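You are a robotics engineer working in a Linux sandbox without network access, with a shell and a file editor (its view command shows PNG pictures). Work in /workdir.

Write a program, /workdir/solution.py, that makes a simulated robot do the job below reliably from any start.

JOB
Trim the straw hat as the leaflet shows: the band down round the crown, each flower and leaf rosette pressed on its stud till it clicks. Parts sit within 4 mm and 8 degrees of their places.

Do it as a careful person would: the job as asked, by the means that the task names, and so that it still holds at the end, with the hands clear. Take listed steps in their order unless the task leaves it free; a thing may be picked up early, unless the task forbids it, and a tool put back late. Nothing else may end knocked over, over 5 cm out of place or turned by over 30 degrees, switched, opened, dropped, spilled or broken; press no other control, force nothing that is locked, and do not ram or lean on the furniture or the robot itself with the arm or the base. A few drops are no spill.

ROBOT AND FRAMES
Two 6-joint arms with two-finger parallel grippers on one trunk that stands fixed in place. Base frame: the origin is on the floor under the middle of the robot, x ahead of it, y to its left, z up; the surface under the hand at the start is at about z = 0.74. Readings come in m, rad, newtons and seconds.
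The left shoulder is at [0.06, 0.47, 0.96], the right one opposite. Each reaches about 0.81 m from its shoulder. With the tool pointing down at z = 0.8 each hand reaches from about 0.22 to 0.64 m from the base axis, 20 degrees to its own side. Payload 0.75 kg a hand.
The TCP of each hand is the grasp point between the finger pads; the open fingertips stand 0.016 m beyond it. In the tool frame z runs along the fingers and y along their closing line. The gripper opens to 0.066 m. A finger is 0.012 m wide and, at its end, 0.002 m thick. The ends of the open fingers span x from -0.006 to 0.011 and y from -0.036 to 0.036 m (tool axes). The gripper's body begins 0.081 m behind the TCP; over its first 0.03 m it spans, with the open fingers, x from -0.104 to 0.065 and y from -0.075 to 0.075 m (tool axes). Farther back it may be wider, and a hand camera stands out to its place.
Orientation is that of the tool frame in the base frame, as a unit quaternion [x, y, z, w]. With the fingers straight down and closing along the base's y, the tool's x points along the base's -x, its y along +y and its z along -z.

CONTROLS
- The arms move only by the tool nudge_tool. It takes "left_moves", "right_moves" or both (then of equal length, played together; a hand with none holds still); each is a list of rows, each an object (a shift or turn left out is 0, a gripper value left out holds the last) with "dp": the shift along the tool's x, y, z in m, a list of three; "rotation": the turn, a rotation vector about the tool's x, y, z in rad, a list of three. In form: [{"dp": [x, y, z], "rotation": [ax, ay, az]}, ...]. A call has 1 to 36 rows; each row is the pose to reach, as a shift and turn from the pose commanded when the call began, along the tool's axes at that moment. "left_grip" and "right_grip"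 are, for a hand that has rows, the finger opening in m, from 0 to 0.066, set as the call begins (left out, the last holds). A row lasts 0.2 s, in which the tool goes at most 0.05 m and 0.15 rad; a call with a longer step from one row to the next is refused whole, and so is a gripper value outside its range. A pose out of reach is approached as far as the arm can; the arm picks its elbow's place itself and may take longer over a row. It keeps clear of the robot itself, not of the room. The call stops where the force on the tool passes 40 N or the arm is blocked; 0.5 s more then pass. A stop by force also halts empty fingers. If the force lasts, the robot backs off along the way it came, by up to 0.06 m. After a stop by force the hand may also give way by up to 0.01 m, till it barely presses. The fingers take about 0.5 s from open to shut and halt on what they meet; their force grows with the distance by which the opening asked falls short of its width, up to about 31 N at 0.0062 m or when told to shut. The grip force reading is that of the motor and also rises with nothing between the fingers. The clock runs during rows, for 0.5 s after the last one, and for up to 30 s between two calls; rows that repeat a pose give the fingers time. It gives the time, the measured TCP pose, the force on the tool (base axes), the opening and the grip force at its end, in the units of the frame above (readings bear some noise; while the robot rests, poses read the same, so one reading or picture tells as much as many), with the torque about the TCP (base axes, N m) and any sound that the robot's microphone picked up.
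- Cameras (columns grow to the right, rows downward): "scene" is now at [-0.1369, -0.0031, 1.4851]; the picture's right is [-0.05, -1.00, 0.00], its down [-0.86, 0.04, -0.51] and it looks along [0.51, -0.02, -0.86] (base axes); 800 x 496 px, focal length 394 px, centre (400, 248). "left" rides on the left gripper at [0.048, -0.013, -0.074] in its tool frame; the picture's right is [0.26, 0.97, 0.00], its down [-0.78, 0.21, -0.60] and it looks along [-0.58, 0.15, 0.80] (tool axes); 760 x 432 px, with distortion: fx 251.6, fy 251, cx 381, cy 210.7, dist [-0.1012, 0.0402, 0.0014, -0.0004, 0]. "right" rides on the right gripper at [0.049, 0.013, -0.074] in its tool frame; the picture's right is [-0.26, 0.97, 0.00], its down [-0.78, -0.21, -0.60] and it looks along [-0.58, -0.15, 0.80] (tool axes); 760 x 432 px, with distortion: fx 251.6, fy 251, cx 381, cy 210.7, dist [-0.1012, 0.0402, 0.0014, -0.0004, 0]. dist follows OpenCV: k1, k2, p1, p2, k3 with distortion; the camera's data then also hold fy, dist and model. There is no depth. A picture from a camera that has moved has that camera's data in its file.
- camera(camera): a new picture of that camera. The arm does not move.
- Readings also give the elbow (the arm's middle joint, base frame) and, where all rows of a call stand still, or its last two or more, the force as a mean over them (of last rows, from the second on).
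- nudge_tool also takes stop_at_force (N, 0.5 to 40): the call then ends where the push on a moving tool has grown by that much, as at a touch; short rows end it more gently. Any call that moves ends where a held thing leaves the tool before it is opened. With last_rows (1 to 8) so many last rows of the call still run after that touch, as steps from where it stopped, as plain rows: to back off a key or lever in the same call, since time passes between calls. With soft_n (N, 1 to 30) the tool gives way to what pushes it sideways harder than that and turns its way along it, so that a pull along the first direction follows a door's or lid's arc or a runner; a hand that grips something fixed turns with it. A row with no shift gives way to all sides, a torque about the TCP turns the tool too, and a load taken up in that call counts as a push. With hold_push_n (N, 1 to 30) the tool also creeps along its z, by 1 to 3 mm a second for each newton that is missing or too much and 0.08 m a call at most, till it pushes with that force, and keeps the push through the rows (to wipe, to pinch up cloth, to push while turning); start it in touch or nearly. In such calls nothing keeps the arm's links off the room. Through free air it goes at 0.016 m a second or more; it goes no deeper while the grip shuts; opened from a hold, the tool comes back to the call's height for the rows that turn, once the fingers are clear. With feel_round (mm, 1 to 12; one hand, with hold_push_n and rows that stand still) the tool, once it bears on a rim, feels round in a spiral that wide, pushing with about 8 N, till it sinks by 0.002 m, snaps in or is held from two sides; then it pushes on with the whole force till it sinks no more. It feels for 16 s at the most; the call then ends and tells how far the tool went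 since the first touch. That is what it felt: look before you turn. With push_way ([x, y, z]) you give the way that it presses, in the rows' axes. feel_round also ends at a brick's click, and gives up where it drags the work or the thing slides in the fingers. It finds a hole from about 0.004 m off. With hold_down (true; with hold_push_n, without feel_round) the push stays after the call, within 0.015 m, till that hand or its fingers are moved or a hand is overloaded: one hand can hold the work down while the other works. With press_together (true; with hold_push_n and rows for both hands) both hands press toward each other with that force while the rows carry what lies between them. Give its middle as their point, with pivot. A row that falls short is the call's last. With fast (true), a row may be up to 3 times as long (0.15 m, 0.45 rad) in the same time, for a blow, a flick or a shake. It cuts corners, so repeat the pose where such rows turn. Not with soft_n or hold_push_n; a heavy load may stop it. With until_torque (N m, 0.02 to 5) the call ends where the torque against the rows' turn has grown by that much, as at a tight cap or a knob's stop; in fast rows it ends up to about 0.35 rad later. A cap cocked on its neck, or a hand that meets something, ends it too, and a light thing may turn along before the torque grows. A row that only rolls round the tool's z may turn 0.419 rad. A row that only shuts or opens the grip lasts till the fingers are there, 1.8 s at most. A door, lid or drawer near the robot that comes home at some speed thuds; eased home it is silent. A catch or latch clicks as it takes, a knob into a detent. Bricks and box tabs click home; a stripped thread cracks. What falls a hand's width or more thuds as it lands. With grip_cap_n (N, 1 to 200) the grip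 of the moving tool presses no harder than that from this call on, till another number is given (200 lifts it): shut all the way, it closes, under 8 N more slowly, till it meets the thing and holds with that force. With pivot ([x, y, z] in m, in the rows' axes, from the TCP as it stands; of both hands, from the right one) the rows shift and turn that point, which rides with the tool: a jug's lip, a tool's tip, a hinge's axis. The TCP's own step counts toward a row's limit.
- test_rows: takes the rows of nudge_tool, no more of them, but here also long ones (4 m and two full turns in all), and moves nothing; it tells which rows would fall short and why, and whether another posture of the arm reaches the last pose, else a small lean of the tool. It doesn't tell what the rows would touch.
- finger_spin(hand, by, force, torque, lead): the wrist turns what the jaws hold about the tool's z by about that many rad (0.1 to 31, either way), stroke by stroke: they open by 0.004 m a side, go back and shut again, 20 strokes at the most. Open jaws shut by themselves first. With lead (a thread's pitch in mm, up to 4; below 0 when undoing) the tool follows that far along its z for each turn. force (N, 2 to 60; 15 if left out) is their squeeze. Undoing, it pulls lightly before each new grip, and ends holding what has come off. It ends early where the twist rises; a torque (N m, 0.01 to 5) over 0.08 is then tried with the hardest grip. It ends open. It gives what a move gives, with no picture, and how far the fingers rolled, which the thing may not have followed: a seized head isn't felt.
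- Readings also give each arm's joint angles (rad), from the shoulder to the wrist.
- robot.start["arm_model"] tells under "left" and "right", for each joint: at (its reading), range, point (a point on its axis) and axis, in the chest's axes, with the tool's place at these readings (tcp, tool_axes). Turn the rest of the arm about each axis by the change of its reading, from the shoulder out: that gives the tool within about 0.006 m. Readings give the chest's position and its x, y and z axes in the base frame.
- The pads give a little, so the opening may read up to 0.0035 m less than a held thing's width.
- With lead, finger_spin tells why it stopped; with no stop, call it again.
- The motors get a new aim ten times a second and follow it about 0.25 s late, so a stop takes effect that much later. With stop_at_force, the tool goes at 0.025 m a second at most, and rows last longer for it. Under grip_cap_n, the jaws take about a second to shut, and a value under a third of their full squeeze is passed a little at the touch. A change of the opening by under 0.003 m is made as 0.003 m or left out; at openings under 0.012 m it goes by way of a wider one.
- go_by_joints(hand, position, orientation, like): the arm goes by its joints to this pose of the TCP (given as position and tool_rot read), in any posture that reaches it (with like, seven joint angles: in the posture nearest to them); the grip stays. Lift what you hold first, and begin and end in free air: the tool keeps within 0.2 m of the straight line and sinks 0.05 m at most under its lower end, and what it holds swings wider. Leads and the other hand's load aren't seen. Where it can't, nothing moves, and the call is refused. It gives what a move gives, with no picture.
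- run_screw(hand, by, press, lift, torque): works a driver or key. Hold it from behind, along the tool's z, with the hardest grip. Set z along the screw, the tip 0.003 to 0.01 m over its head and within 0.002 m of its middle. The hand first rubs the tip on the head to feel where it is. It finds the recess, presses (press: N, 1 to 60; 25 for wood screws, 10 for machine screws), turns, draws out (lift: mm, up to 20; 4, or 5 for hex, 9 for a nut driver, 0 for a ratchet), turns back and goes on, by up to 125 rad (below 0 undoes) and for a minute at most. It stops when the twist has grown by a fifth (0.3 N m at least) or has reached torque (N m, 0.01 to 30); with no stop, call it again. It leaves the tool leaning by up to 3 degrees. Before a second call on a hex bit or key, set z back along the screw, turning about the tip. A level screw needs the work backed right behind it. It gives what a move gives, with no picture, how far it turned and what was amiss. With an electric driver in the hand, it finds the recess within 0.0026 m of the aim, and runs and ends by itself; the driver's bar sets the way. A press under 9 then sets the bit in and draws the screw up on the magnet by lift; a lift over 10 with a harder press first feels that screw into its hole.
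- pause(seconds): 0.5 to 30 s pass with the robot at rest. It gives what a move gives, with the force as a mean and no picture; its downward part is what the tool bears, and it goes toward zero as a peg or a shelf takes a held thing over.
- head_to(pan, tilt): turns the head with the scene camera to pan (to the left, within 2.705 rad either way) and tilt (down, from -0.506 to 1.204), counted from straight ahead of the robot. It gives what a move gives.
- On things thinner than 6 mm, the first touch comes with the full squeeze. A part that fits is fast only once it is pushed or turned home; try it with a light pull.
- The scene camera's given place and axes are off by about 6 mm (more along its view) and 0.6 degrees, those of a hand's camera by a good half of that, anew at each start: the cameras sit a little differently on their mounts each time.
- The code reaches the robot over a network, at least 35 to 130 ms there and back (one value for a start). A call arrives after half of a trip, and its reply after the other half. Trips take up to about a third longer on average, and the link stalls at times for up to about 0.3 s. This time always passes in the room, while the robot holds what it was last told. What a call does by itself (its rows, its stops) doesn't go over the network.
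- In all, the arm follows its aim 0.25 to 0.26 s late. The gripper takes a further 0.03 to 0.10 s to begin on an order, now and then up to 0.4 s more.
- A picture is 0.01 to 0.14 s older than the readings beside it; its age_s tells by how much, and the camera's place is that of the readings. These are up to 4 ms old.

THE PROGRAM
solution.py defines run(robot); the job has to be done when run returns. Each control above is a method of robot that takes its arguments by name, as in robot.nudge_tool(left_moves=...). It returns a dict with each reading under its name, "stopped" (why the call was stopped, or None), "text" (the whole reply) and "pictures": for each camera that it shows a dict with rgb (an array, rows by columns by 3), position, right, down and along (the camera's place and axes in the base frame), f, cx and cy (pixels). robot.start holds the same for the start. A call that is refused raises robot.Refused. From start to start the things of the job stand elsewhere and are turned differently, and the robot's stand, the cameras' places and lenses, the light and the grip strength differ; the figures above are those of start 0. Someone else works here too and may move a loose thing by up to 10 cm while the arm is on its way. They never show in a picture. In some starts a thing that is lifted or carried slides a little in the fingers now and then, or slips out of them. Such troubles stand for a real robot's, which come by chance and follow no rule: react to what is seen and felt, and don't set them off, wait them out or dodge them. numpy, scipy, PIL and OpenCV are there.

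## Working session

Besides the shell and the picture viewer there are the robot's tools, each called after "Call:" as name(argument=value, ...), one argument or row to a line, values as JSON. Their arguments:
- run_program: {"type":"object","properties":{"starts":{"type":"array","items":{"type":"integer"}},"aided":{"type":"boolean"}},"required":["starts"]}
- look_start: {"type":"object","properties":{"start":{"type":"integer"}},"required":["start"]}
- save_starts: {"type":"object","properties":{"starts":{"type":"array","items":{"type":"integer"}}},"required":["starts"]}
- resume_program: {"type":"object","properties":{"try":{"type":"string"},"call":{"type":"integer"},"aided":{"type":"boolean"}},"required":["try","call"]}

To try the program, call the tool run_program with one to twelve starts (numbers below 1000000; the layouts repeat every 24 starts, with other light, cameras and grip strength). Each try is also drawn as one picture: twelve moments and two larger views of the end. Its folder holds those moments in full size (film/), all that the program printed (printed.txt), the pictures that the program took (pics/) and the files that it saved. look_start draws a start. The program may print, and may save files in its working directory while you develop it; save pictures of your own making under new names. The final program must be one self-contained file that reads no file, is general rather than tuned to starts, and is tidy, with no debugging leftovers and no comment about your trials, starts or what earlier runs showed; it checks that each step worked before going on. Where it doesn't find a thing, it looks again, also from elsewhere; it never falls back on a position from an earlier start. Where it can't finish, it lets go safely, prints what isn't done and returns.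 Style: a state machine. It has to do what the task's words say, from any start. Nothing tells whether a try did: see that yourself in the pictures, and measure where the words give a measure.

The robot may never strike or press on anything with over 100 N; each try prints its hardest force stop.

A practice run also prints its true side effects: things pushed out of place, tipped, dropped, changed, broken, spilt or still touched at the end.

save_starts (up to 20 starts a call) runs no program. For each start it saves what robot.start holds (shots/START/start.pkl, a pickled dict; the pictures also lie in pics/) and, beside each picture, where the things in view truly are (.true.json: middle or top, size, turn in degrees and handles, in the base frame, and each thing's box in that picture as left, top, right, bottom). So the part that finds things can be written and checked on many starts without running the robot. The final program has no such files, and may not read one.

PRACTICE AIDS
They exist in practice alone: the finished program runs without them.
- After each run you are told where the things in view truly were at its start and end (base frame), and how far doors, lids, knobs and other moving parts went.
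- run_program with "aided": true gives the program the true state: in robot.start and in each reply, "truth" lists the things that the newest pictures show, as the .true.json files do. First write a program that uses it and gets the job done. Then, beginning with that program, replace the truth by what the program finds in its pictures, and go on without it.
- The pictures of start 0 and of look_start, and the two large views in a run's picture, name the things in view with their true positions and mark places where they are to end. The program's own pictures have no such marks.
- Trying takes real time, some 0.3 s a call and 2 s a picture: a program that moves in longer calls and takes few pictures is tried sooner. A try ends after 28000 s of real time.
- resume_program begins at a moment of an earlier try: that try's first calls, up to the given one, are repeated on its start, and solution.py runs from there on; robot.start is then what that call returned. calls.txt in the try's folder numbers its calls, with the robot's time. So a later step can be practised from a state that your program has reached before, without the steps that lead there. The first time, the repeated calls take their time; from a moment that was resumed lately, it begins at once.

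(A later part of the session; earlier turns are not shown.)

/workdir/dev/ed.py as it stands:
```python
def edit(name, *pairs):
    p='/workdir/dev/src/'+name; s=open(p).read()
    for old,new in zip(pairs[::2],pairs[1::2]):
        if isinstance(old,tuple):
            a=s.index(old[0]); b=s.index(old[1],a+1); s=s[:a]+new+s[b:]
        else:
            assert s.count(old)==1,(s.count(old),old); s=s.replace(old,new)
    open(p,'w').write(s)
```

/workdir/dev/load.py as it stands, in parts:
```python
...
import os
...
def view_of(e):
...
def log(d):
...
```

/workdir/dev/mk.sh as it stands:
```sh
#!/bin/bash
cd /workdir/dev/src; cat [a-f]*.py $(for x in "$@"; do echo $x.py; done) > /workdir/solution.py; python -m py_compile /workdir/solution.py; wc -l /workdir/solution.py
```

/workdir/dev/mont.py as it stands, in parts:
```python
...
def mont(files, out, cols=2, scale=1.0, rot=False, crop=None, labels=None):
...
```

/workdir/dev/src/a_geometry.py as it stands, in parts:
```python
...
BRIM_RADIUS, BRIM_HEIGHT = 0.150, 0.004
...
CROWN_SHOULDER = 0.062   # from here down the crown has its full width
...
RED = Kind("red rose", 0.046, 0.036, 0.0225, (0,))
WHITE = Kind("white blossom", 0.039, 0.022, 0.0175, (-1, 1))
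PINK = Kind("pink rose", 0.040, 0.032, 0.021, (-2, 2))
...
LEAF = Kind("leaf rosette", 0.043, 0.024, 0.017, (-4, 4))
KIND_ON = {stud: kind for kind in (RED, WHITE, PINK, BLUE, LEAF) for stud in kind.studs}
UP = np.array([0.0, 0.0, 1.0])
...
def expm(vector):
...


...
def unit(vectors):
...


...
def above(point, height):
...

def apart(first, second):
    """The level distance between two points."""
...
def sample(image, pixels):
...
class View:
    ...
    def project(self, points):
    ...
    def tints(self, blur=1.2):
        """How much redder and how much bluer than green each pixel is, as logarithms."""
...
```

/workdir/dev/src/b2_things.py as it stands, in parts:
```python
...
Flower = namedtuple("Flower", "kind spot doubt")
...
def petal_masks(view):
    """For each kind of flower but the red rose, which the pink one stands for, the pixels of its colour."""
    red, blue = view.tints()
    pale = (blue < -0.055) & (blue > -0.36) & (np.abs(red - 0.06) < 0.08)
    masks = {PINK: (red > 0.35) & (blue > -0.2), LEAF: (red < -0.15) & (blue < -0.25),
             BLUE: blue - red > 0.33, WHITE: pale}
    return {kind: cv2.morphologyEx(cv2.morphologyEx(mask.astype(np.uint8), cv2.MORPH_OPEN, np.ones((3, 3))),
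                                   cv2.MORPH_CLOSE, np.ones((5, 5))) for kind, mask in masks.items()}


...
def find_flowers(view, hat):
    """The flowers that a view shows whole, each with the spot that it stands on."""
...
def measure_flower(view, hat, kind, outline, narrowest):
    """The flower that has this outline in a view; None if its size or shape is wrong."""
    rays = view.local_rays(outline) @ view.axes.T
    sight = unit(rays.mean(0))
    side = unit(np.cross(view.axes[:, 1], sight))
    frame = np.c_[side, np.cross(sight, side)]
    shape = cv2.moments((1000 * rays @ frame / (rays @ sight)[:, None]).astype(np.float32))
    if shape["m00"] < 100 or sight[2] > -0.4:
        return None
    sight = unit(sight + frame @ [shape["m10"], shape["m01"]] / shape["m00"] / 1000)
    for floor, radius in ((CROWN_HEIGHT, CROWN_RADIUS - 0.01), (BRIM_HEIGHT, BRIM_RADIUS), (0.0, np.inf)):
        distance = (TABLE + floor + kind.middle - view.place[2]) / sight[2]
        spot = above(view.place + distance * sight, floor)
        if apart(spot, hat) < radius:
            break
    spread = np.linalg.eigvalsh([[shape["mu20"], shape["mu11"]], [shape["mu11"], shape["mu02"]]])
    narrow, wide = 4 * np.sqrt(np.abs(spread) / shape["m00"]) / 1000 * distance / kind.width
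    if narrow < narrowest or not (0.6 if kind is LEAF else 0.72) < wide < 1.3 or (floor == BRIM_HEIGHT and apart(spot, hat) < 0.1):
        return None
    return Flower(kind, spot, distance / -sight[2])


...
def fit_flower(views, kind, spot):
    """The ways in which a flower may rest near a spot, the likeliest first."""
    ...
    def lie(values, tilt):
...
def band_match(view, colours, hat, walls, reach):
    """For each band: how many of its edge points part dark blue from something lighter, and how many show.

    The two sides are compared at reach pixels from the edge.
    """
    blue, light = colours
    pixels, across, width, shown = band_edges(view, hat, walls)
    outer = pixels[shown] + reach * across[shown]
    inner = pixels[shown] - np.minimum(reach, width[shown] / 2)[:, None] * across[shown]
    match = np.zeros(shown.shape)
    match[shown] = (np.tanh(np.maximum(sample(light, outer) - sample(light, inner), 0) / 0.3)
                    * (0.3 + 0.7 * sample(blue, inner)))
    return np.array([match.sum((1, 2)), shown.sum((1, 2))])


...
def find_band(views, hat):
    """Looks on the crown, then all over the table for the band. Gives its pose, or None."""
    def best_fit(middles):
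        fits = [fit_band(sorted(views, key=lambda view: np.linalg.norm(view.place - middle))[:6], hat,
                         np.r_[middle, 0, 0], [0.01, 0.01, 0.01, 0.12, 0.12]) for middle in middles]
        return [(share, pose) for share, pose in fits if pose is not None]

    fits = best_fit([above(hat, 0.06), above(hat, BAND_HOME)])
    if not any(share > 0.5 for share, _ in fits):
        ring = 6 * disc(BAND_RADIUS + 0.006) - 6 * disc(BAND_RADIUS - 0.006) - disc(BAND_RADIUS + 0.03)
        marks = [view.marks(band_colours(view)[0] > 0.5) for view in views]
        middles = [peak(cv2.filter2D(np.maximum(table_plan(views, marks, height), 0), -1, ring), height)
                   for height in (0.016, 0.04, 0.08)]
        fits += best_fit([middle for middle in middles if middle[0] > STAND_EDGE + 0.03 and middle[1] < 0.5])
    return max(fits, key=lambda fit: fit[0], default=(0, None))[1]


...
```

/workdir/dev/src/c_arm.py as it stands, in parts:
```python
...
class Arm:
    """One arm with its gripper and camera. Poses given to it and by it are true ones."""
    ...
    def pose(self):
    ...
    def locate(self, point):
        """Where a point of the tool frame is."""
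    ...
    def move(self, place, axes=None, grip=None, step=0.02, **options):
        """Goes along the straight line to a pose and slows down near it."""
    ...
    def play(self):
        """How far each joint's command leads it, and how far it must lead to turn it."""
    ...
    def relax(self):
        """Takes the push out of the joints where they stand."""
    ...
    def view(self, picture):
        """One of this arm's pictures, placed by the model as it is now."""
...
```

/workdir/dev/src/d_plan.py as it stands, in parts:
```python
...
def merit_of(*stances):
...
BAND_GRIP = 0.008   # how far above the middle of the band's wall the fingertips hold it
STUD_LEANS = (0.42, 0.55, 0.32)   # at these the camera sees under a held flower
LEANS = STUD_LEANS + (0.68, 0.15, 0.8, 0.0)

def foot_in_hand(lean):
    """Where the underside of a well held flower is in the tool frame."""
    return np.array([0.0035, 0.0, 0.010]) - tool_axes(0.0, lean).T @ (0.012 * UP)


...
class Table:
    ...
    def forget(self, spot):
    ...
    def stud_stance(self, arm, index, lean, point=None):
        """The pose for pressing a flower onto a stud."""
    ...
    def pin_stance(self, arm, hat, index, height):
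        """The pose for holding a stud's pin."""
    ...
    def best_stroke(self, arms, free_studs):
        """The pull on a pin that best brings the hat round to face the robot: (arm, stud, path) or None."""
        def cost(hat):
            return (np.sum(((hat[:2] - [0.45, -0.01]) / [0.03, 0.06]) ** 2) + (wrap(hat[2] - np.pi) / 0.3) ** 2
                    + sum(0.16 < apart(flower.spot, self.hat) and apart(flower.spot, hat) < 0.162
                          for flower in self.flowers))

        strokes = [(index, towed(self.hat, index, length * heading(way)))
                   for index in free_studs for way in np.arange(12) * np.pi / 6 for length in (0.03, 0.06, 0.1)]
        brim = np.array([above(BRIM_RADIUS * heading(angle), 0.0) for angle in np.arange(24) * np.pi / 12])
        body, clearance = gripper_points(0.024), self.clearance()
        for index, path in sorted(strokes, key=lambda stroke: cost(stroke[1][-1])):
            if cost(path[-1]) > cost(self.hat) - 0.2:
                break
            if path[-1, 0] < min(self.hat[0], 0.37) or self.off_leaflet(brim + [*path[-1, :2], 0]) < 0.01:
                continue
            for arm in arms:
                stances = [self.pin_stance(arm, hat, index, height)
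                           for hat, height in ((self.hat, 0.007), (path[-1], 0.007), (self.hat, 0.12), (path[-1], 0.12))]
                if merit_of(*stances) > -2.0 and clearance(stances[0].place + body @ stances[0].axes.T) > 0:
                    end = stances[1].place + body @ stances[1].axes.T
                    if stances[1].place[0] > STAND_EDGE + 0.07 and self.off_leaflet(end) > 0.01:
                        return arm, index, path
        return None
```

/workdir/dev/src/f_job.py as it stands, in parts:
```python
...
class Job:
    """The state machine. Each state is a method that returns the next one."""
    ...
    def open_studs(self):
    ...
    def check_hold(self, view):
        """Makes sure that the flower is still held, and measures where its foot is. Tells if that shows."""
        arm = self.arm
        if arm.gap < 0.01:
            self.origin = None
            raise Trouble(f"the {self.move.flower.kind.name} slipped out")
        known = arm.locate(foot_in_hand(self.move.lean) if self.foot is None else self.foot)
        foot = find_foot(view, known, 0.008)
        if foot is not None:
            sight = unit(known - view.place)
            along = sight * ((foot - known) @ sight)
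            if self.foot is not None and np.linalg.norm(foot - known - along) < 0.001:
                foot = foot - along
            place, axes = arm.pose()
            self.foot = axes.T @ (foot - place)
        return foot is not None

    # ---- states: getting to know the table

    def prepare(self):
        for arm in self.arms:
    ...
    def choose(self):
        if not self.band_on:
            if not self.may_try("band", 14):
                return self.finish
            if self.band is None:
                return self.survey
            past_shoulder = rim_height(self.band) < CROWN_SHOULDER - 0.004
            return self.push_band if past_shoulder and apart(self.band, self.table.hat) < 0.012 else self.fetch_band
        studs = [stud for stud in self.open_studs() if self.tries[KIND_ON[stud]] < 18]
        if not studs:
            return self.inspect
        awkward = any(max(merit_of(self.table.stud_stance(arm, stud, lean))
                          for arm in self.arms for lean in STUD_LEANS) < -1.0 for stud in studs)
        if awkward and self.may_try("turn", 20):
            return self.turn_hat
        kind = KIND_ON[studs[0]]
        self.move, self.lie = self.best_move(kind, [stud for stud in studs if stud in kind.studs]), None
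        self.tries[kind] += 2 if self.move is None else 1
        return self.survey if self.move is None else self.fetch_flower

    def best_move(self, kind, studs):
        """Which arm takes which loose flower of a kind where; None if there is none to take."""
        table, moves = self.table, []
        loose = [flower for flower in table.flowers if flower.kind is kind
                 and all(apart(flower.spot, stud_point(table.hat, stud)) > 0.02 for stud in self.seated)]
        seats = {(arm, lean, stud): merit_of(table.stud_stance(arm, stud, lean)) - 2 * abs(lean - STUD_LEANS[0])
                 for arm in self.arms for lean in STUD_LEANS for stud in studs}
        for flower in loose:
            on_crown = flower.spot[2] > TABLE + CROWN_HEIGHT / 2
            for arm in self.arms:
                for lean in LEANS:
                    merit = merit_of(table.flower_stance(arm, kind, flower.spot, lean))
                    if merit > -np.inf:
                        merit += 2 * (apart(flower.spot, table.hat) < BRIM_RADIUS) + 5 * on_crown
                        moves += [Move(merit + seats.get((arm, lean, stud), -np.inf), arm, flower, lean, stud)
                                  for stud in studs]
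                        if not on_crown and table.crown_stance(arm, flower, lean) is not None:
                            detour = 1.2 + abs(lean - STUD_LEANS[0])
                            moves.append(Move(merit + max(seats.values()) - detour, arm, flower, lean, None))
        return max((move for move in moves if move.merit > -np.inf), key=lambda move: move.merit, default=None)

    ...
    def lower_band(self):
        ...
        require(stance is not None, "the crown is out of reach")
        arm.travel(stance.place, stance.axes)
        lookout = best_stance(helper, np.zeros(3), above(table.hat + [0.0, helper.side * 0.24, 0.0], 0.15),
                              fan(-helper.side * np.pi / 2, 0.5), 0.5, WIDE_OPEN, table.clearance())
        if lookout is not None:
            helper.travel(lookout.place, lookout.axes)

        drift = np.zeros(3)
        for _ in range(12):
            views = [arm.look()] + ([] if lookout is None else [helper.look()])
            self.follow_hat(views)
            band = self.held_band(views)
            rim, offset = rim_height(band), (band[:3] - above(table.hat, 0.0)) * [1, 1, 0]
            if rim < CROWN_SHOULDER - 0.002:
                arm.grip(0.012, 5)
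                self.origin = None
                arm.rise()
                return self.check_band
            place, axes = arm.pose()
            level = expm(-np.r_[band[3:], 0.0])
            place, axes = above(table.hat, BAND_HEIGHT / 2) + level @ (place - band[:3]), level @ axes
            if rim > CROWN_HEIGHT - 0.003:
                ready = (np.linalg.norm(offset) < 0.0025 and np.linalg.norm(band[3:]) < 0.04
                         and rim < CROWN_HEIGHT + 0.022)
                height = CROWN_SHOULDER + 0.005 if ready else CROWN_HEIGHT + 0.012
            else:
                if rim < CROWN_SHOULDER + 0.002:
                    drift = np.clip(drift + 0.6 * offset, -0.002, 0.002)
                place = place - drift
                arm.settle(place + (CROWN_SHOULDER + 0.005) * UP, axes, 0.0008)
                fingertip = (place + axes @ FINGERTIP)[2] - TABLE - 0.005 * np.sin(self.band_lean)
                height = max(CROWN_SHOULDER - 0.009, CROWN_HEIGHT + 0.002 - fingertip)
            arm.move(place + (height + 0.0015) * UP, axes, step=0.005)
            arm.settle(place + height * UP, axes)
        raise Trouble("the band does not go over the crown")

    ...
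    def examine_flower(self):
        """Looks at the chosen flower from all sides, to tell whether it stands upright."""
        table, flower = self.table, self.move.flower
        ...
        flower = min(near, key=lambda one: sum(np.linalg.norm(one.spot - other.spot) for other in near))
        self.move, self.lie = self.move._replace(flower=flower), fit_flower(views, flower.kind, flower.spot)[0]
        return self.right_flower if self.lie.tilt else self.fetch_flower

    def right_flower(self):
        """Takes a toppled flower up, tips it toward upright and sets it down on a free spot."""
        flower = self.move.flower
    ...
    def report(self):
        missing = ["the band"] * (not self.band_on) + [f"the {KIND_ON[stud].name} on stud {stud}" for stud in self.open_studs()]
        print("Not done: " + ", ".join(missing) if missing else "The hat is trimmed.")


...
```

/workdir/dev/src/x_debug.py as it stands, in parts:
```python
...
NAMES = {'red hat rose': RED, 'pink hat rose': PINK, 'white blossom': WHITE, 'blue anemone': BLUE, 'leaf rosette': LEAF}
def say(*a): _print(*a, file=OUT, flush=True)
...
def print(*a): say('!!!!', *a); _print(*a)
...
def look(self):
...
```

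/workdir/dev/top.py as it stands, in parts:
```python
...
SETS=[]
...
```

```bash
cd /workdir/dev; python - <<'E'
from ed import edit
edit('d_plan.py',
('STUD_LEANS = ','\n\ndef foot_in_hand'),
'''BEST_LEAN = 0.42
LEANS = (BEST_LEAN, 0.55, 0.32, 0.68, 0.15, 0.8, 0.0)


def stud_leans(kind):
    """The leans at which the camera sees under a held flower of this kind."""
    return LEANS[:2] if kind in (RED, PINK) else LEANS[:3]
''')
edit('f_job.py',
'for arm in self.arms for lean in STUD_LEANS) < -1.0 for stud in studs)','for arm in self.arms for lean in stud_leans(KIND_ON[stud])) < -1.0 for stud in studs)',
'''merit_of(table.stud_stance(arm, stud, lean)) - 2 * abs(lean - STUD_LEANS[0])
                 for arm in self.arms for lean in STUD_LEANS for stud in studs}''',
'''merit_of(table.stud_stance(arm, stud, lean)) - 2 * abs(lean - BEST_LEAN)
                 - 0.4 * self.tries["foot hidden", kind, lean]
                 for arm in self.arms for lean in stud_leans(kind) for stud in studs}''',
'abs(lean - STUD_LEANS[0])\n                            moves','abs(lean - BEST_LEAN)\n                            moves',
'''        if foot is not None:
            sight = unit(known''','''        self.tries["foot hidden", self.move.flower.kind, self.move.lean] += foot is None
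        if foot is not None:
            sight = unit(known''')
edit('b2_things.py',
('    outer = pixels[shown] + reach','    return np.array([match.sum'),
'''    outer, inner, deep = (pixels[shown] - np.minimum(depth, width[shown] / 2)[:, None] * across[shown]
                          for depth in (-reach, reach, reach + 3))
    match = np.zeros(shown.shape)
    match[shown] = (np.tanh(np.maximum(sample(light, outer) - sample(light, inner), 0) / 0.3)
                    * (0.3 + 0.7 * sample(blue, deep)))
''',
'share > 0.5 for share, _ in fits','share > 0.42 for share, _ in fits')
E
cat > m.py <<'E'
from load import *
L=log('028_start123'); ims=[]; labs=[]
for i in (47,48,49,50,51,52):
    v=view_of(L[i]); m=petal_masks(v)[WHITE]
    t=[t for t in L[i]['truth'] if t['name']=='white blossom' and t['centre'][2]>0.8]
    c=v.project(np.array(t[0]['centre'])).astype(int) if t else np.array([380,216])
    w=np.s_[max(c[1]-80,0):c[1]+80,c[0]-80:c[0]+80]
    r,b=v.tints()
    ims+=[v.rgb[w],np.dstack([m[w]*255]*3),np.dstack([np.clip(-b[w]*300,0,255)]*3),np.dstack([np.clip(128+r[w]*600,0,255)]*3)]; labs+=[str(i)]*4
    print(i,[(f.kind.name,f.spot) for f in find_flowers(v,L[i]['hat']) if f.kind is WHITE])
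mont(ims,'/tmp/a.png',8,1.2,True,None,labs)
E
rm -f /tmp/a.png; python m.py; grep -n "pic=4[0-9] \|pic=5[0-9] " ../runs/028_start123/out.txt | cut -c1-200
```

```text
47 []
48 []
49 []
50 []
51 []
52 []
26:t=356 call=211 pic=40 fetch_flower right white blossom [ 498.6 -473.6  740. ] lean 0.32 stud 1 merit -0.7
28:t=378 call=222 pic=42 seat_flower
33:t=424 call=247 pic=44 fetch_flower right white blossom [ 386.  -496.1  740. ] lean 0.42 stud None merit -1.7
35:t=445 call=257 pic=46 set_down
38:t=478 call=276 pic=47 fetch_flower left white blossom [459.8 -28.4 816. ] lean 0.42 stud -1 merit 6.7
39:t=492 call=281 pic=48 examine_flower
40:t=532 call=302 pic=53 survey
```

View /tmp/a.png

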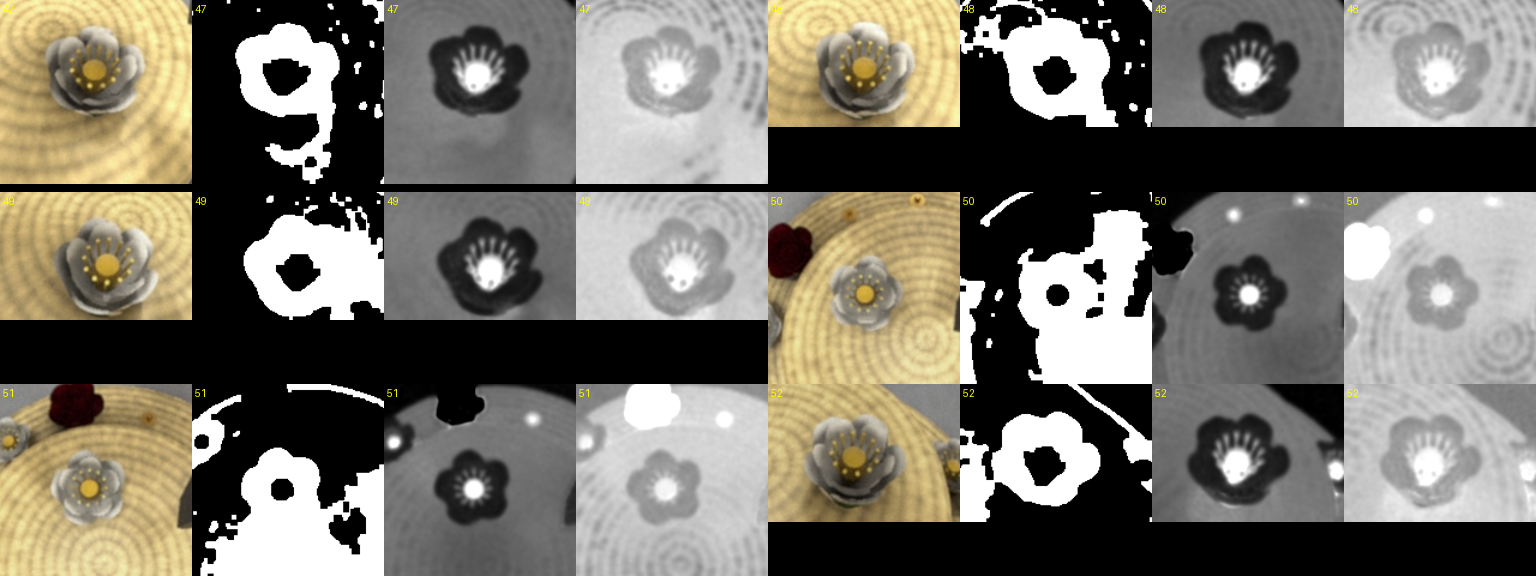

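```bash
cd /workdir/dev; cat > m.py <<'E'
from load import *
import load, os, collections
def variant(lim, rlim):
    def petal_masks(view):
        red, blue = view.t
        pale = (blue < -0.055) & (blue > lim) & (red > -0.02) & (red < rlim)
        return {WHITE: cv2.morphologyEx(cv2.morphologyEx(pale.astype(np.uint8), cv2.MORPH_OPEN, np.ones((3, 3))), cv2.MORPH_CLOSE, np.ones((5, 5)))}
    return petal_masks
VAR=[(-0.36,0.14),(-0.3,0.14),(-0.26,0.14),(-0.22,0.14),(-0.3,0.11)]
part=int(sys.argv[1]); C=collections.Counter()
for d in sorted(glob.glob('/workdir/runs/02[678]_*'))[part::2]:
    L=log(os.path.basename(d)); row=collections.Counter()
    first=[i for i,e in enumerate(L) if e['tag'] not in ('calibrate_arms','prepare')][0]
    for i,e in list(enumerate(L))[first:first+130]:
        if e['tag'] in ('seat_flower','lower_band') and i%3: continue
        v=view_of(e); v.t=v.tints(); hat=e['hat']
        T=[t for t in e['truth'] if t['name']=='white blossom']
        for var in VAR:
            load.petal_masks=variant(*var)
            for f in find_flowers(v,hat):
                d_=min([apart(f.spot,t['centre']) for t in T],default=1)
                where='crown' if f.spot[2]>0.8 else 'brim' if f.spot[2]>0.742 else 'table'
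                if apart(f.spot,e['p'])<0.04 and e['gap']<0.05: continue
                C[var,where,'ok' if d_<0.018 else 'off']+=1
for var in VAR: print(var,{(w,k):C[var,w,k] for w in ('table','brim','crown') for k in ('ok','off')})
E
(python m.py 0 > /tmp/o0 &  python m.py 1 > /tmp/o1; wait); cat /tmp/o0 /tmp/o1
```

```text
(-0.36, 0.14) {('table', 'ok'): 167, ('table', 'off'): 1, ('brim', 'ok'): 1, ('brim', 'off'): 4, ('crown', 'ok'): 3, ('crown', 'off'): 4}
(-0.3, 0.14) {('table', 'ok'): 167, ('table', 'off'): 2, ('brim', 'ok'): 27, ('brim', 'off'): 0, ('crown', 'ok'): 17, ('crown', 'off'): 0}
(-0.26, 0.14) {('table', 'ok'): 168, ('table', 'off'): 0, ('brim', 'ok'): 44, ('brim', 'off'): 0, ('crown', 'ok'): 19, ('crown', 'off'): 0}
(-0.22, 0.14) {('table', 'ok'): 170, ('table', 'off'): 0, ('brim', 'ok'): 53, ('brim', 'off'): 0, ('crown', 'ok'): 19, ('crown', 'off'): 0}
(-0.3, 0.11) {('table', 'ok'): 167, ('table', 'off'): 1, ('brim', 'ok'): 48, ('brim', 'off'): 0, ('crown', 'ok'): 17, ('crown', 'off'): 0}
(-0.36, 0.14) {('table', 'ok'): 64, ('table', 'off'): 0, ('brim', 'ok'): 1, ('brim', 'off'): 1, ('crown', 'ok'): 0, ('crown', 'off'): 5}
(-0.3, 0.14) {('table', 'ok'): 65, ('table', 'off'): 0, ('brim', 'ok'): 18, ('brim', 'off'): 0, ('crown', 'ok'): 1, ('crown', 'off'): 0}
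(-0.26, 0.14) {('table', 'ok'): 70, ('table', 'off'): 0, ('brim', 'ok'): 31, ('brim', 'off'): 1, ('crown', 'ok'): 1, ('crown', 'off'): 0}
(-0.22, 0.14) {('table', 'ok'): 70, ('table', 'off'): 0, ('brim', 'ok'): 40, ('brim', 'off'): 0, ('crown', 'ok'): 1, ('crown', 'off'): 0}
(-0.3, 0.11) {('table', 'ok'): 66, ('table', 'off'): 0, ('brim', 'ok'): 30, ('brim', 'off'): 0, ('crown', 'ok'): 1, ('crown', 'off'): 0}
```

```bash
cd /workdir/dev; sed -i 's/^VAR=.*/VAR=[(-0.36,0.14),(-0.24,0.14),(-0.22,0.14),(-0.2,0.14),(-0.18,0.14)]/; s/02\[678\]_\*/02[345]_*/' m.py; (python m.py 0 > /tmp/o0 &  python m.py 1 > /tmp/o1; wait); cat /tmp/o0 /tmp/o1; grep -c toppled ../runs/02[3-8]*/out.txt | grep -v ":0"
```

```text
(-0.36, 0.14) {('table', 'ok'): 57, ('table', 'off'): 0, ('brim', 'ok'): 0, ('brim', 'off'): 1, ('crown', 'ok'): 1, ('crown', 'off'): 2}
(-0.24, 0.14) {('table', 'ok'): 57, ('table', 'off'): 0, ('brim', 'ok'): 19, ('brim', 'off'): 0, ('crown', 'ok'): 1, ('crown', 'off'): 0}
(-0.22, 0.14) {('table', 'ok'): 57, ('table', 'off'): 0, ('brim', 'ok'): 20, ('brim', 'off'): 0, ('crown', 'ok'): 1, ('crown', 'off'): 0}
(-0.2, 0.14) {('table', 'ok'): 57, ('table', 'off'): 0, ('brim', 'ok'): 19, ('brim', 'off'): 0, ('crown', 'ok'): 1, ('crown', 'off'): 0}
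(-0.18, 0.14) {('table', 'ok'): 57, ('table', 'off'): 0, ('brim', 'ok'): 19, ('brim', 'off'): 0, ('crown', 'ok'): 1, ('crown', 'off'): 0}
../runs/026_start13/out.txt:16
../runs/026_start21/out.txt:6
../runs/026_start7/out.txt:5
../runs/028_start115/out.txt:1Traceback (most recent call last):
  File "/workdir/dev/m.py", line 12, in <module>
    L=log(os.path.basename(d)); row=collections.Counter()
  File "/workdir/dev/load.py", line 14, in log
    return pickle.load(open(sorted(glob.glob('/workdir/runs/'+d))[-1]+'/log.pkl','rb'))
                       ~~~~^^^^^^^^^^^^^^^^^^^^^^^^^^^^^^^^^^^^^^^^^^^^^^^^^^^^^^^^^^^
FileNotFoundError: [Errno 2] No such file or directory: '/workdir/runs/023_start21/log.pkl'
```

```bash
cd /workdir/dev; python - <<'E'
from ed import edit
edit('b2_things.py','(blue > -0.36) & (np.abs(red - 0.06)','(blue > -0.23) & (np.abs(red - 0.06)')
E
cat > m.py <<'E'
from top import *
for S in SETS:
    if S['kind'] is not WHITE: continue
    n=[[f.spot for f in find_flowers(v,S['hat']) if f.kind is WHITE and apart(f.spot,S['c'])<0.03] for v in S['views']]
    l=fit_flower(S['views'],WHITE,above(S['c'],0))
    print(S['name'],S['tilt'],[len(x) for x in n],[(round(float(x.score),2),round(x.tilt,1)) for x in l[:4]])
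for d in ('026_start13','026_start21','026_start7'):
    L=log(d); i=0
    while i<len(L):
        if L[i]['tag']=='examine_flower':
            j=i
            while L[j]['tag']=='examine_flower': j+=1
            es=L[i:j]; t=min([t for t in es[0]['truth'] if t['name'] in NAMES],key=lambda t:apart(t['centre'],es[0]['p']))
            if t['name']=='white blossom':
                V=[view_of(e) for e in es]
                n=[[f.spot for f in find_flowers(v,es[0]['hat']) if f.kind is WHITE and apart(f.spot,t['centre'])<0.03] for v in V]
                sp=[x for y in n for x in y]
                l=fit_flower(V,WHITE,sp[0]) if sp else []
                print(d,i,t['tilt'],[len(x) for x in n],[(round(float(x.score),2),round(x.tilt,1)) for x in l[:4]])
            i=j
        i+=1
E
python m.py
```

```text
024_start0:32 63 [1, 1, 1, 1, 1, 1] [(0.4, 1.1), (0.4, 1.1), (0.22, 0.0), (0.2, 1.1)]
024_start13:55 64 [1, 1, 1, 1, 1] [(0.36, 1.1), (0.36, 1.1), (0.36, 1.1), (0.18, 0.0)]
026_start13 150 63 [1, 1, 1, 1, 1] [(0.35, 1.1), (0.35, 1.1), (0.35, 1.1), (0.16, 1.1)]Traceback (most recent call last):
  File "/workdir/dev/m.py", line 12, in <module>
    while L[j]['tag']=='examine_flower': j+=1
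          ~^^^
IndexError: list index out of range
```

```bash
cd /workdir/dev; python - <<'E'
from ed import edit
edit('f_job.py',
'''        self.move, self.lie = self.move._replace(flower=flower), fit_flower(views, flower.kind, flower.spot)[0]
''','''        self.move, self.lie = self.move._replace(flower=flower), fit_flower(views, flower.kind, flower.spot)[0]
        if self.lie.score < 0.05:
            table.forget(flower.spot)
            return self.choose
''')
E
cat > src/x10.py <<'E'


BP = {}
_hb2 = Job.held_band
def held_band2(self, views):
    r = _hb2(self, views); p, R = self.arm.pose(); BP['p'] = R.T @ (r[:3] - p); BP['n'] = R.T @ expm(np.r_[r[3:], 0]) @ UP; return r
Job.held_band = held_band2
_send = Arm.send
def send(self, commands, grip=None, **o):
    import sys
    r = _send(self, commands, grip, **o); J = JOB[0]
    if J.tag == 'lower_band' and self is J.arm and BP:
        say('       ', sys._getframe(1).f_code.co_name, (self.locate(BP['p']) - above(J.table.hat, 0.016)) * 1000, 'tilt', (self.pose()[1] @ BP['n'])[:2] * 57, 'F', self.force, 'lead', np.degrees(self.play()[0]) * 10, 'q', np.degrees(self.angles))
    return r
Arm.send = send
_ch = Job.choose
def choose(self):
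    return self.finish if self.band_on else _ch(self)
Job.choose = choose
E
./mk.sh x_debug x10
```

```text
2183 /workdir/solution.py
```

Call:
run_program(
  starts=[110],
  aided=true,
)

```text
start 110: the program ran to its end; ended at 294 s after 179 calls; force stops 0; side effects: none; picture: runs/029_start110/film.png
truly, at the start (base frame, m): straw hat middle [0.413, -0.038, 0.778], turned -90.0 degrees; blue hat band middle [0.313, 0.267, 0.756], turned -89.0 degrees; leaf rosette middle [0.285, -0.235, 0.752], turned -118.0 degrees; blue anemone middle [0.605, -0.216, 0.751], turned -82.0 degrees; pink hat rose middle [0.487, 0.167, 0.756], turned 126.0 degrees; white blossom middle [0.31, -0.368, 0.751], turned -131.0 degrees; red hat rose middle [0.448, -0.289, 0.758], turned 7.0 degrees; white blossom middle [0.647, -0.326, 0.751], turned 150.0 degrees; pink hat rose middle [0.572, -0.529, 0.756], turned 126.0 degrees; blue anemone middle [0.54, 0.243, 0.751], turned 49.0 degrees; leaf rosette middle [0.377, -0.459, 0.752], turned -58.0 degrees
truly, at the end (base frame, m): straw hat middle [0.414, -0.039, 0.778], turned -90.0 degrees; blue hat band middle [0.414, -0.038, 0.76], turned 144.0 degrees; leaf rosette middle [0.285, -0.235, 0.752], turned -118.0 degrees; blue anemone middle [0.605, -0.216, 0.751], turned -82.0 degrees; pink hat rose middle [0.487, 0.167, 0.756], turned 126.0 degrees; white blossom middle [0.31, -0.368, 0.751], turned -131.0 degrees; red hat rose middle [0.448, -0.289, 0.758], turned 7.0 degrees; white blossom middle [0.647, -0.326, 0.751], turned 150.0 degrees; pink hat rose middle [0.572, -0.529, 0.756], turned 126.0 degrees; blue anemone middle [0.54, 0.243, 0.751], turned 49.0 degrees; leaf rosette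 middle [0.377, -0.459, 0.752], turned -58.0 degrees; drilled block middle [0.508, 0.855, 0.761], turned -90.0 degrees
Not done: the red rose on stud 0, the white blossom on stud -1, the white blossom on stud 1, the pink rose on stud -2, the pink rose on stud 2, the blue anemone on stud -3, the blue anemone on stud 3, the leaf rosette on stud -4, the leaf rosette on stud 4
```

```bash
cd /workdir/runs/029_start110; grep -A60 lower_band out.txt | sed 's/  */ /g' | cut -c1-200
```

```text
t=197 call=126 pic=24 lower_band
 swing [ 1.6 -0.1 111.8] tilt [-1.7 0.7] F [-2.9 4.5 0. ] lead [ 1.3 8.1 -3.4 0.7 1.5 -1.8] q [ 55.2 39.1 62.9 1.9 76.4 -90.6]
 follow [ 1.6 -0.5 111.3] tilt [-1.7 0.7] F [-1.4 1.3 1.1] lead [ 0.2 10.1 -3. 1.2 1.5 0.1] q [ 55.2 39.2 62.9 1.9 76.3 -90.8]
 held band 25 [412.1 -36.8 867.7 -0.2 -0.9] hat [409.2 -35.8] ([0.416, -0.039, 0.869], 1)
 follow [ 0.3 -0.6 90.6] tilt [-0.1 0. ] F [ 0.2 -1.1 0.8] lead [-0.6 3.9 3.4 1.1 -1.7 -1.4] q [ 55.1 40.9 63.8 2.3 74.3 -90.8]
 creep [-0.7 0.6 85.2] tilt [-0.1 0. ] F [ 1.5 -2. 1. ] lead [-1.7 7. -3.4 0.9 4.9 1.2] q [ 55.1 41. 64.7 2.4 73.3 -91.1]
 creep [-0.8 1.5 86.3] tilt [ 0.1 -0.3] F [-3.5 4. -1.4] lead [-1.3 8. -5.6 1. 3.7 1.2] q [ 55.1 41. 64.4 2.3 74. -91.1]
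 creep [-0.2 0.8 87.9] tilt [-0. -0.2] F [-2. 2.5 0.4] lead [-1.3 8.4 -6.1 1.3 2.4 1.1] q [ 55.1 41. 64.2 2.3 74.1 -91.1]
 held band 27 [409.9 -36.5 844.3 0. -0.4] hat [409.2 -36. ] ([0.414, -0.038, 0.845], 1)
 follow [-0.2 -0.9 72. ] tilt [-0.2 0.2] F [-1.6 1.5 0.3] lead [-0.8 8.1 2.4 1.2 -2.3 1.1] q [ 55. 42.4 64.8 2.5 72.1 -91.4]
 creep [ 0.2 0.3 68.7] tilt [-0. -0.1] F [-0.5 2.7 0.9] lead [-1. 9.1 4. 1.1 -5.5 2.3] q [ 54.9 42.7 64.8 2.5 72.1 -91.5]
 creep [ 1. -0.6 67.7] tilt [-0.2 0.1] F [ 0.3 -0.2 1.6] lead [-1.2 8.7 5.6 1.3 -4.9 2.3] q [ 54.9 42.9 64.8 2.5 71.7 -91.5]
 creep [ 1.1 -0.1 67.5] tilt [-0.2 0.1] F [ 2. -2.5 -1.6] lead [-1.2 -6.4 6. 1.5 -3.1 0.5] q [ 54.9 42.8 64.9 2.5 71.6 -91.3]
 held band 29 [411.5 -37.6 822.7 -0.1 0.2] hat [408.6 -35.8] ([0.416, -0.039, 0.824], 1)
 creep [-1.1 -0.9 67. ] tilt [-0.2 0.4] F [ 4. -5.4 -0.5] lead [ 0.9 -7. 1.8 -1.3 1.1 1.8] q [ 55.2 42.2 66.1 2.2 70.6 -91.4]
 creep [ 0.7 0.5 68.1] tilt [-0.3 0.1] F [-2.7 4.2 0.7] lead [-1. 9.2 -6. 0.8 4.3 3.2] q [ 55.1 42.2 65.8 2. 71.1 -91.1]
 creep [ 0.4 1. 67.2] tilt [-0.1 -0.1] F [-3.1 4. 0.6] lead [-1.2 10.9 -8.1 2.5 4.9 2. ] q [ 55.1 42.3 65.7 2. 71.3 -91. ]
 creep [ 0.9 -0.3 66.8] tilt [ 0. -0.1] F [-2.8 4.2 0.3] lead [ 1.9 8. -2.9 2.1 1.3 1.2] q [ 55.1 42.7 65. 2.2 71.7 -90.9]
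 creep [-0.4 -2.1 67.5] tilt [-0. 0.1] F [ 3.4 -4.6 -0.7] lead [ 0.4 -8.8 7.6 1.5 -3. -0.3] q [ 55.3 42.7 64.9 2.2 71.6 -90.8]
 creep [-0.5 1.8 67.4] tilt [ 0. -0.1] F [ 1.3 -3.1 -1.8] lead [-1. -5.2 1.8 2. -1. 0.1] q [ 55.1 42.1 66. 2.2 71.2 -90.8]
 follow [-0.3 0.9 54.3] tilt [ 0.2 -0.3] F [-2.1 2.7 0.6] lead [ 0.5 7.5 2.3 0.4 -6.1 2.2] q [ 55.1 43.5 66. 2.1 70.2 -91.2]
 creep [ 1.1 0.1 52.3] tilt [-0.1 -0.2] F [-1.5 3.9 0.6] lead [ 0.2 4.8 5.5 1.9 -7.5 -1.4] q [ 55.1 43.8 66. 2. 69.6 -90.8]
 held band 31 [410.5 -37.3 808.4 -0.2 0.4] hat [409.4 -36.5] ([0.415, -0.039, 0.81], 1)
 grip [ 0.3 -0.4 52.6] tilt [0.3 0.5] F [-0.4 -0.3 0.6] lead [ 0.4 4.4 5.4 1.6 -3.2 -1.2] q [ 55.1 43.8 66. 2. 69.3 -90.8]
 follow [ 0.7 -0.3 93.2] tilt [0.2 0.4] F [-0.6 0.1 -1.7] lead [-0. -8.8 -4.3 1.1 3.5 -0.3] q [ 55.1 41. 63.1 1.9 75. -90.8]
t=248 call=156 pic=32 check_band
 band True [409.4 -35.8 760.8 0.3 0.7] ([0.414, -0.038, 0.76], 0)
t=285 call=176 pic=36 finish
!!!! Not done: the red rose on stud 0, the white blossom on stud -1, the white blossom on stud 1, the pink rose on stud -2, the pink rose on stud 2, the blue anemone on stud -3, the blue anemone on st
END t=294 {'band': 1}
```

```bash
cd /workdir/dev; python - <<'E'
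from ed import edit
edit('f_job.py',
'''        for _ in range(12):
            views = [arm.look()]''','''        for _ in range(24):
            views = [arm.look()]''',
'''            place, axes = arm.pose()
            level = expm(''','''            place, axes = arm.pose()
            if rim < CROWN_SHOULDER + 0.002:
                drift = np.clip(drift + 0.5 * offset, -0.002, 0.002)
                arm.relax()
                arm.move(place + 0.007 * UP, axes, step=0.003)
                continue
            level = expm(''',
'''                if rim < CROWN_SHOULDER + 0.002:
                    drift = np.clip(drift + 0.6 * offset, -0.002, 0.002)
''','')
E
sed -n '/def lower_band/,/def check_band/p' src/f_job.py; awk 'length>120{print FILENAME": "FNR}' src/[a-f]*.py; python -m pyflakes --version
```

```text
    def lower_band(self):
        """Centres the band over the crown, with the other hand looking on, and lets it slide down."""
        arm, helper, table = self.arm, self.other(self.arm), self.table
        stance = table.band_stance(arm, self.band_over_crown(), self.band_lean)
        require(stance is not None, "the crown is out of reach")
        arm.travel(stance.place, stance.axes)
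        lookout = best_stance(helper, np.zeros(3), above(table.hat + [0.0, helper.side * 0.24, 0.0], 0.15),
                              fan(-helper.side * np.pi / 2, 0.5), 0.5, WIDE_OPEN, table.clearance())
        if lookout is not None:
            helper.travel(lookout.place, lookout.axes)

        drift = np.zeros(3)
        for _ in range(24):
            views = [arm.look()] + ([] if lookout is None else [helper.look()])
            self.follow_hat(views)
            band = self.held_band(views)
            rim, offset = rim_height(band), (band[:3] - above(table.hat, 0.0)) * [1, 1, 0]
            if rim < CROWN_SHOULDER - 0.002:
                arm.grip(0.012, 5)
                self.origin = None
                arm.rise()
                return self.check_band
            place, axes = arm.pose()
            if rim < CROWN_SHOULDER + 0.002:
                drift = np.clip(drift + 0.5 * offset, -0.002, 0.002)
                arm.relax()
                arm.move(place + 0.007 * UP, axes, step=0.003)
                continue
            level = expm(-np.r_[band[3:], 0.0])
            place, axes = above(table.hat, BAND_HEIGHT / 2) + level @ (place - band[:3]), level @ axes
            if rim > CROWN_HEIGHT - 0.003:
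                ready = (np.linalg.norm(offset) < 0.0025 and np.linalg.norm(band[3:]) < 0.04
                         and rim < CROWN_HEIGHT + 0.022)
                height = CROWN_SHOULDER + 0.005 if ready else CROWN_HEIGHT + 0.012
            else:
                place = place - drift
                arm.settle(place + (CROWN_SHOULDER + 0.005) * UP, axes, 0.0008)
                fingertip = (place + axes @ FINGERTIP)[2] - TABLE - 0.005 * np.sin(self.band_lean)
                height = max(CROWN_SHOULDER - 0.009, CROWN_HEIGHT + 0.002 - fingertip)
            arm.move(place + (height + 0.0015) * UP, axes, step=0.005)
            arm.settle(place + height * UP, axes)
        raise Trouble("the band does not go over the crown")

    def check_band(self):
src/b2_things.py: 65
src/d_plan.py: 274
src/f_job.py: 568
python3.13: No module named pyflakes
```

```bash
cd /workdir/dev; python - <<'E'
from ed import edit
edit('b2_things.py',
'''    if narrow < narrowest or not (0.6 if kind is LEAF else 0.72) < wide < 1.3 or (floor == BRIM_HEIGHT and apart(spot, hat) < 0.1):
        return None
    return Flower(kind, spot, distance / -sight[2])
''','''    right_size = narrow > narrowest and (0.6 if kind is LEAF else 0.72) < wide < 1.3
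    in_the_crown = floor == BRIM_HEIGHT and apart(spot, hat) < 0.1
    return Flower(kind, spot, distance / -sight[2]) if right_size and not in_the_crown else None
''')
edit('d_plan.py',
'''                stances = [self.pin_stance(arm, hat, index, height)
                           for hat, height in ((self.hat, 0.007), (path[-1], 0.007), (self.hat, 0.12), (path[-1], 0.12))]
''','''                stances = [self.pin_stance(arm, hat, index, height)
                           for height in (0.007, 0.12) for hat in (self.hat, path[-1])]
''')
edit('f_job.py',
'''        missing = ["the band"] * (not self.band_on) + [f"the {KIND_ON[stud].name} on stud {stud}" for stud in self.open_studs()]
''','''        missing = [] if self.band_on else ["the band"]
        missing += [f"the {KIND_ON[stud].name} on stud {stud}" for stud in self.open_studs()]
''')
E
./mk.sh x_debug; rm -rf ../runs/*/pics; rm -rf ../runs/00[3-9]* ../runs/01[0-9]* ; df -h /workdir | tail -1
```

```text
2168 /workdir/solution.py
/dev/vda        252G  3.9G   78G   5% /
```

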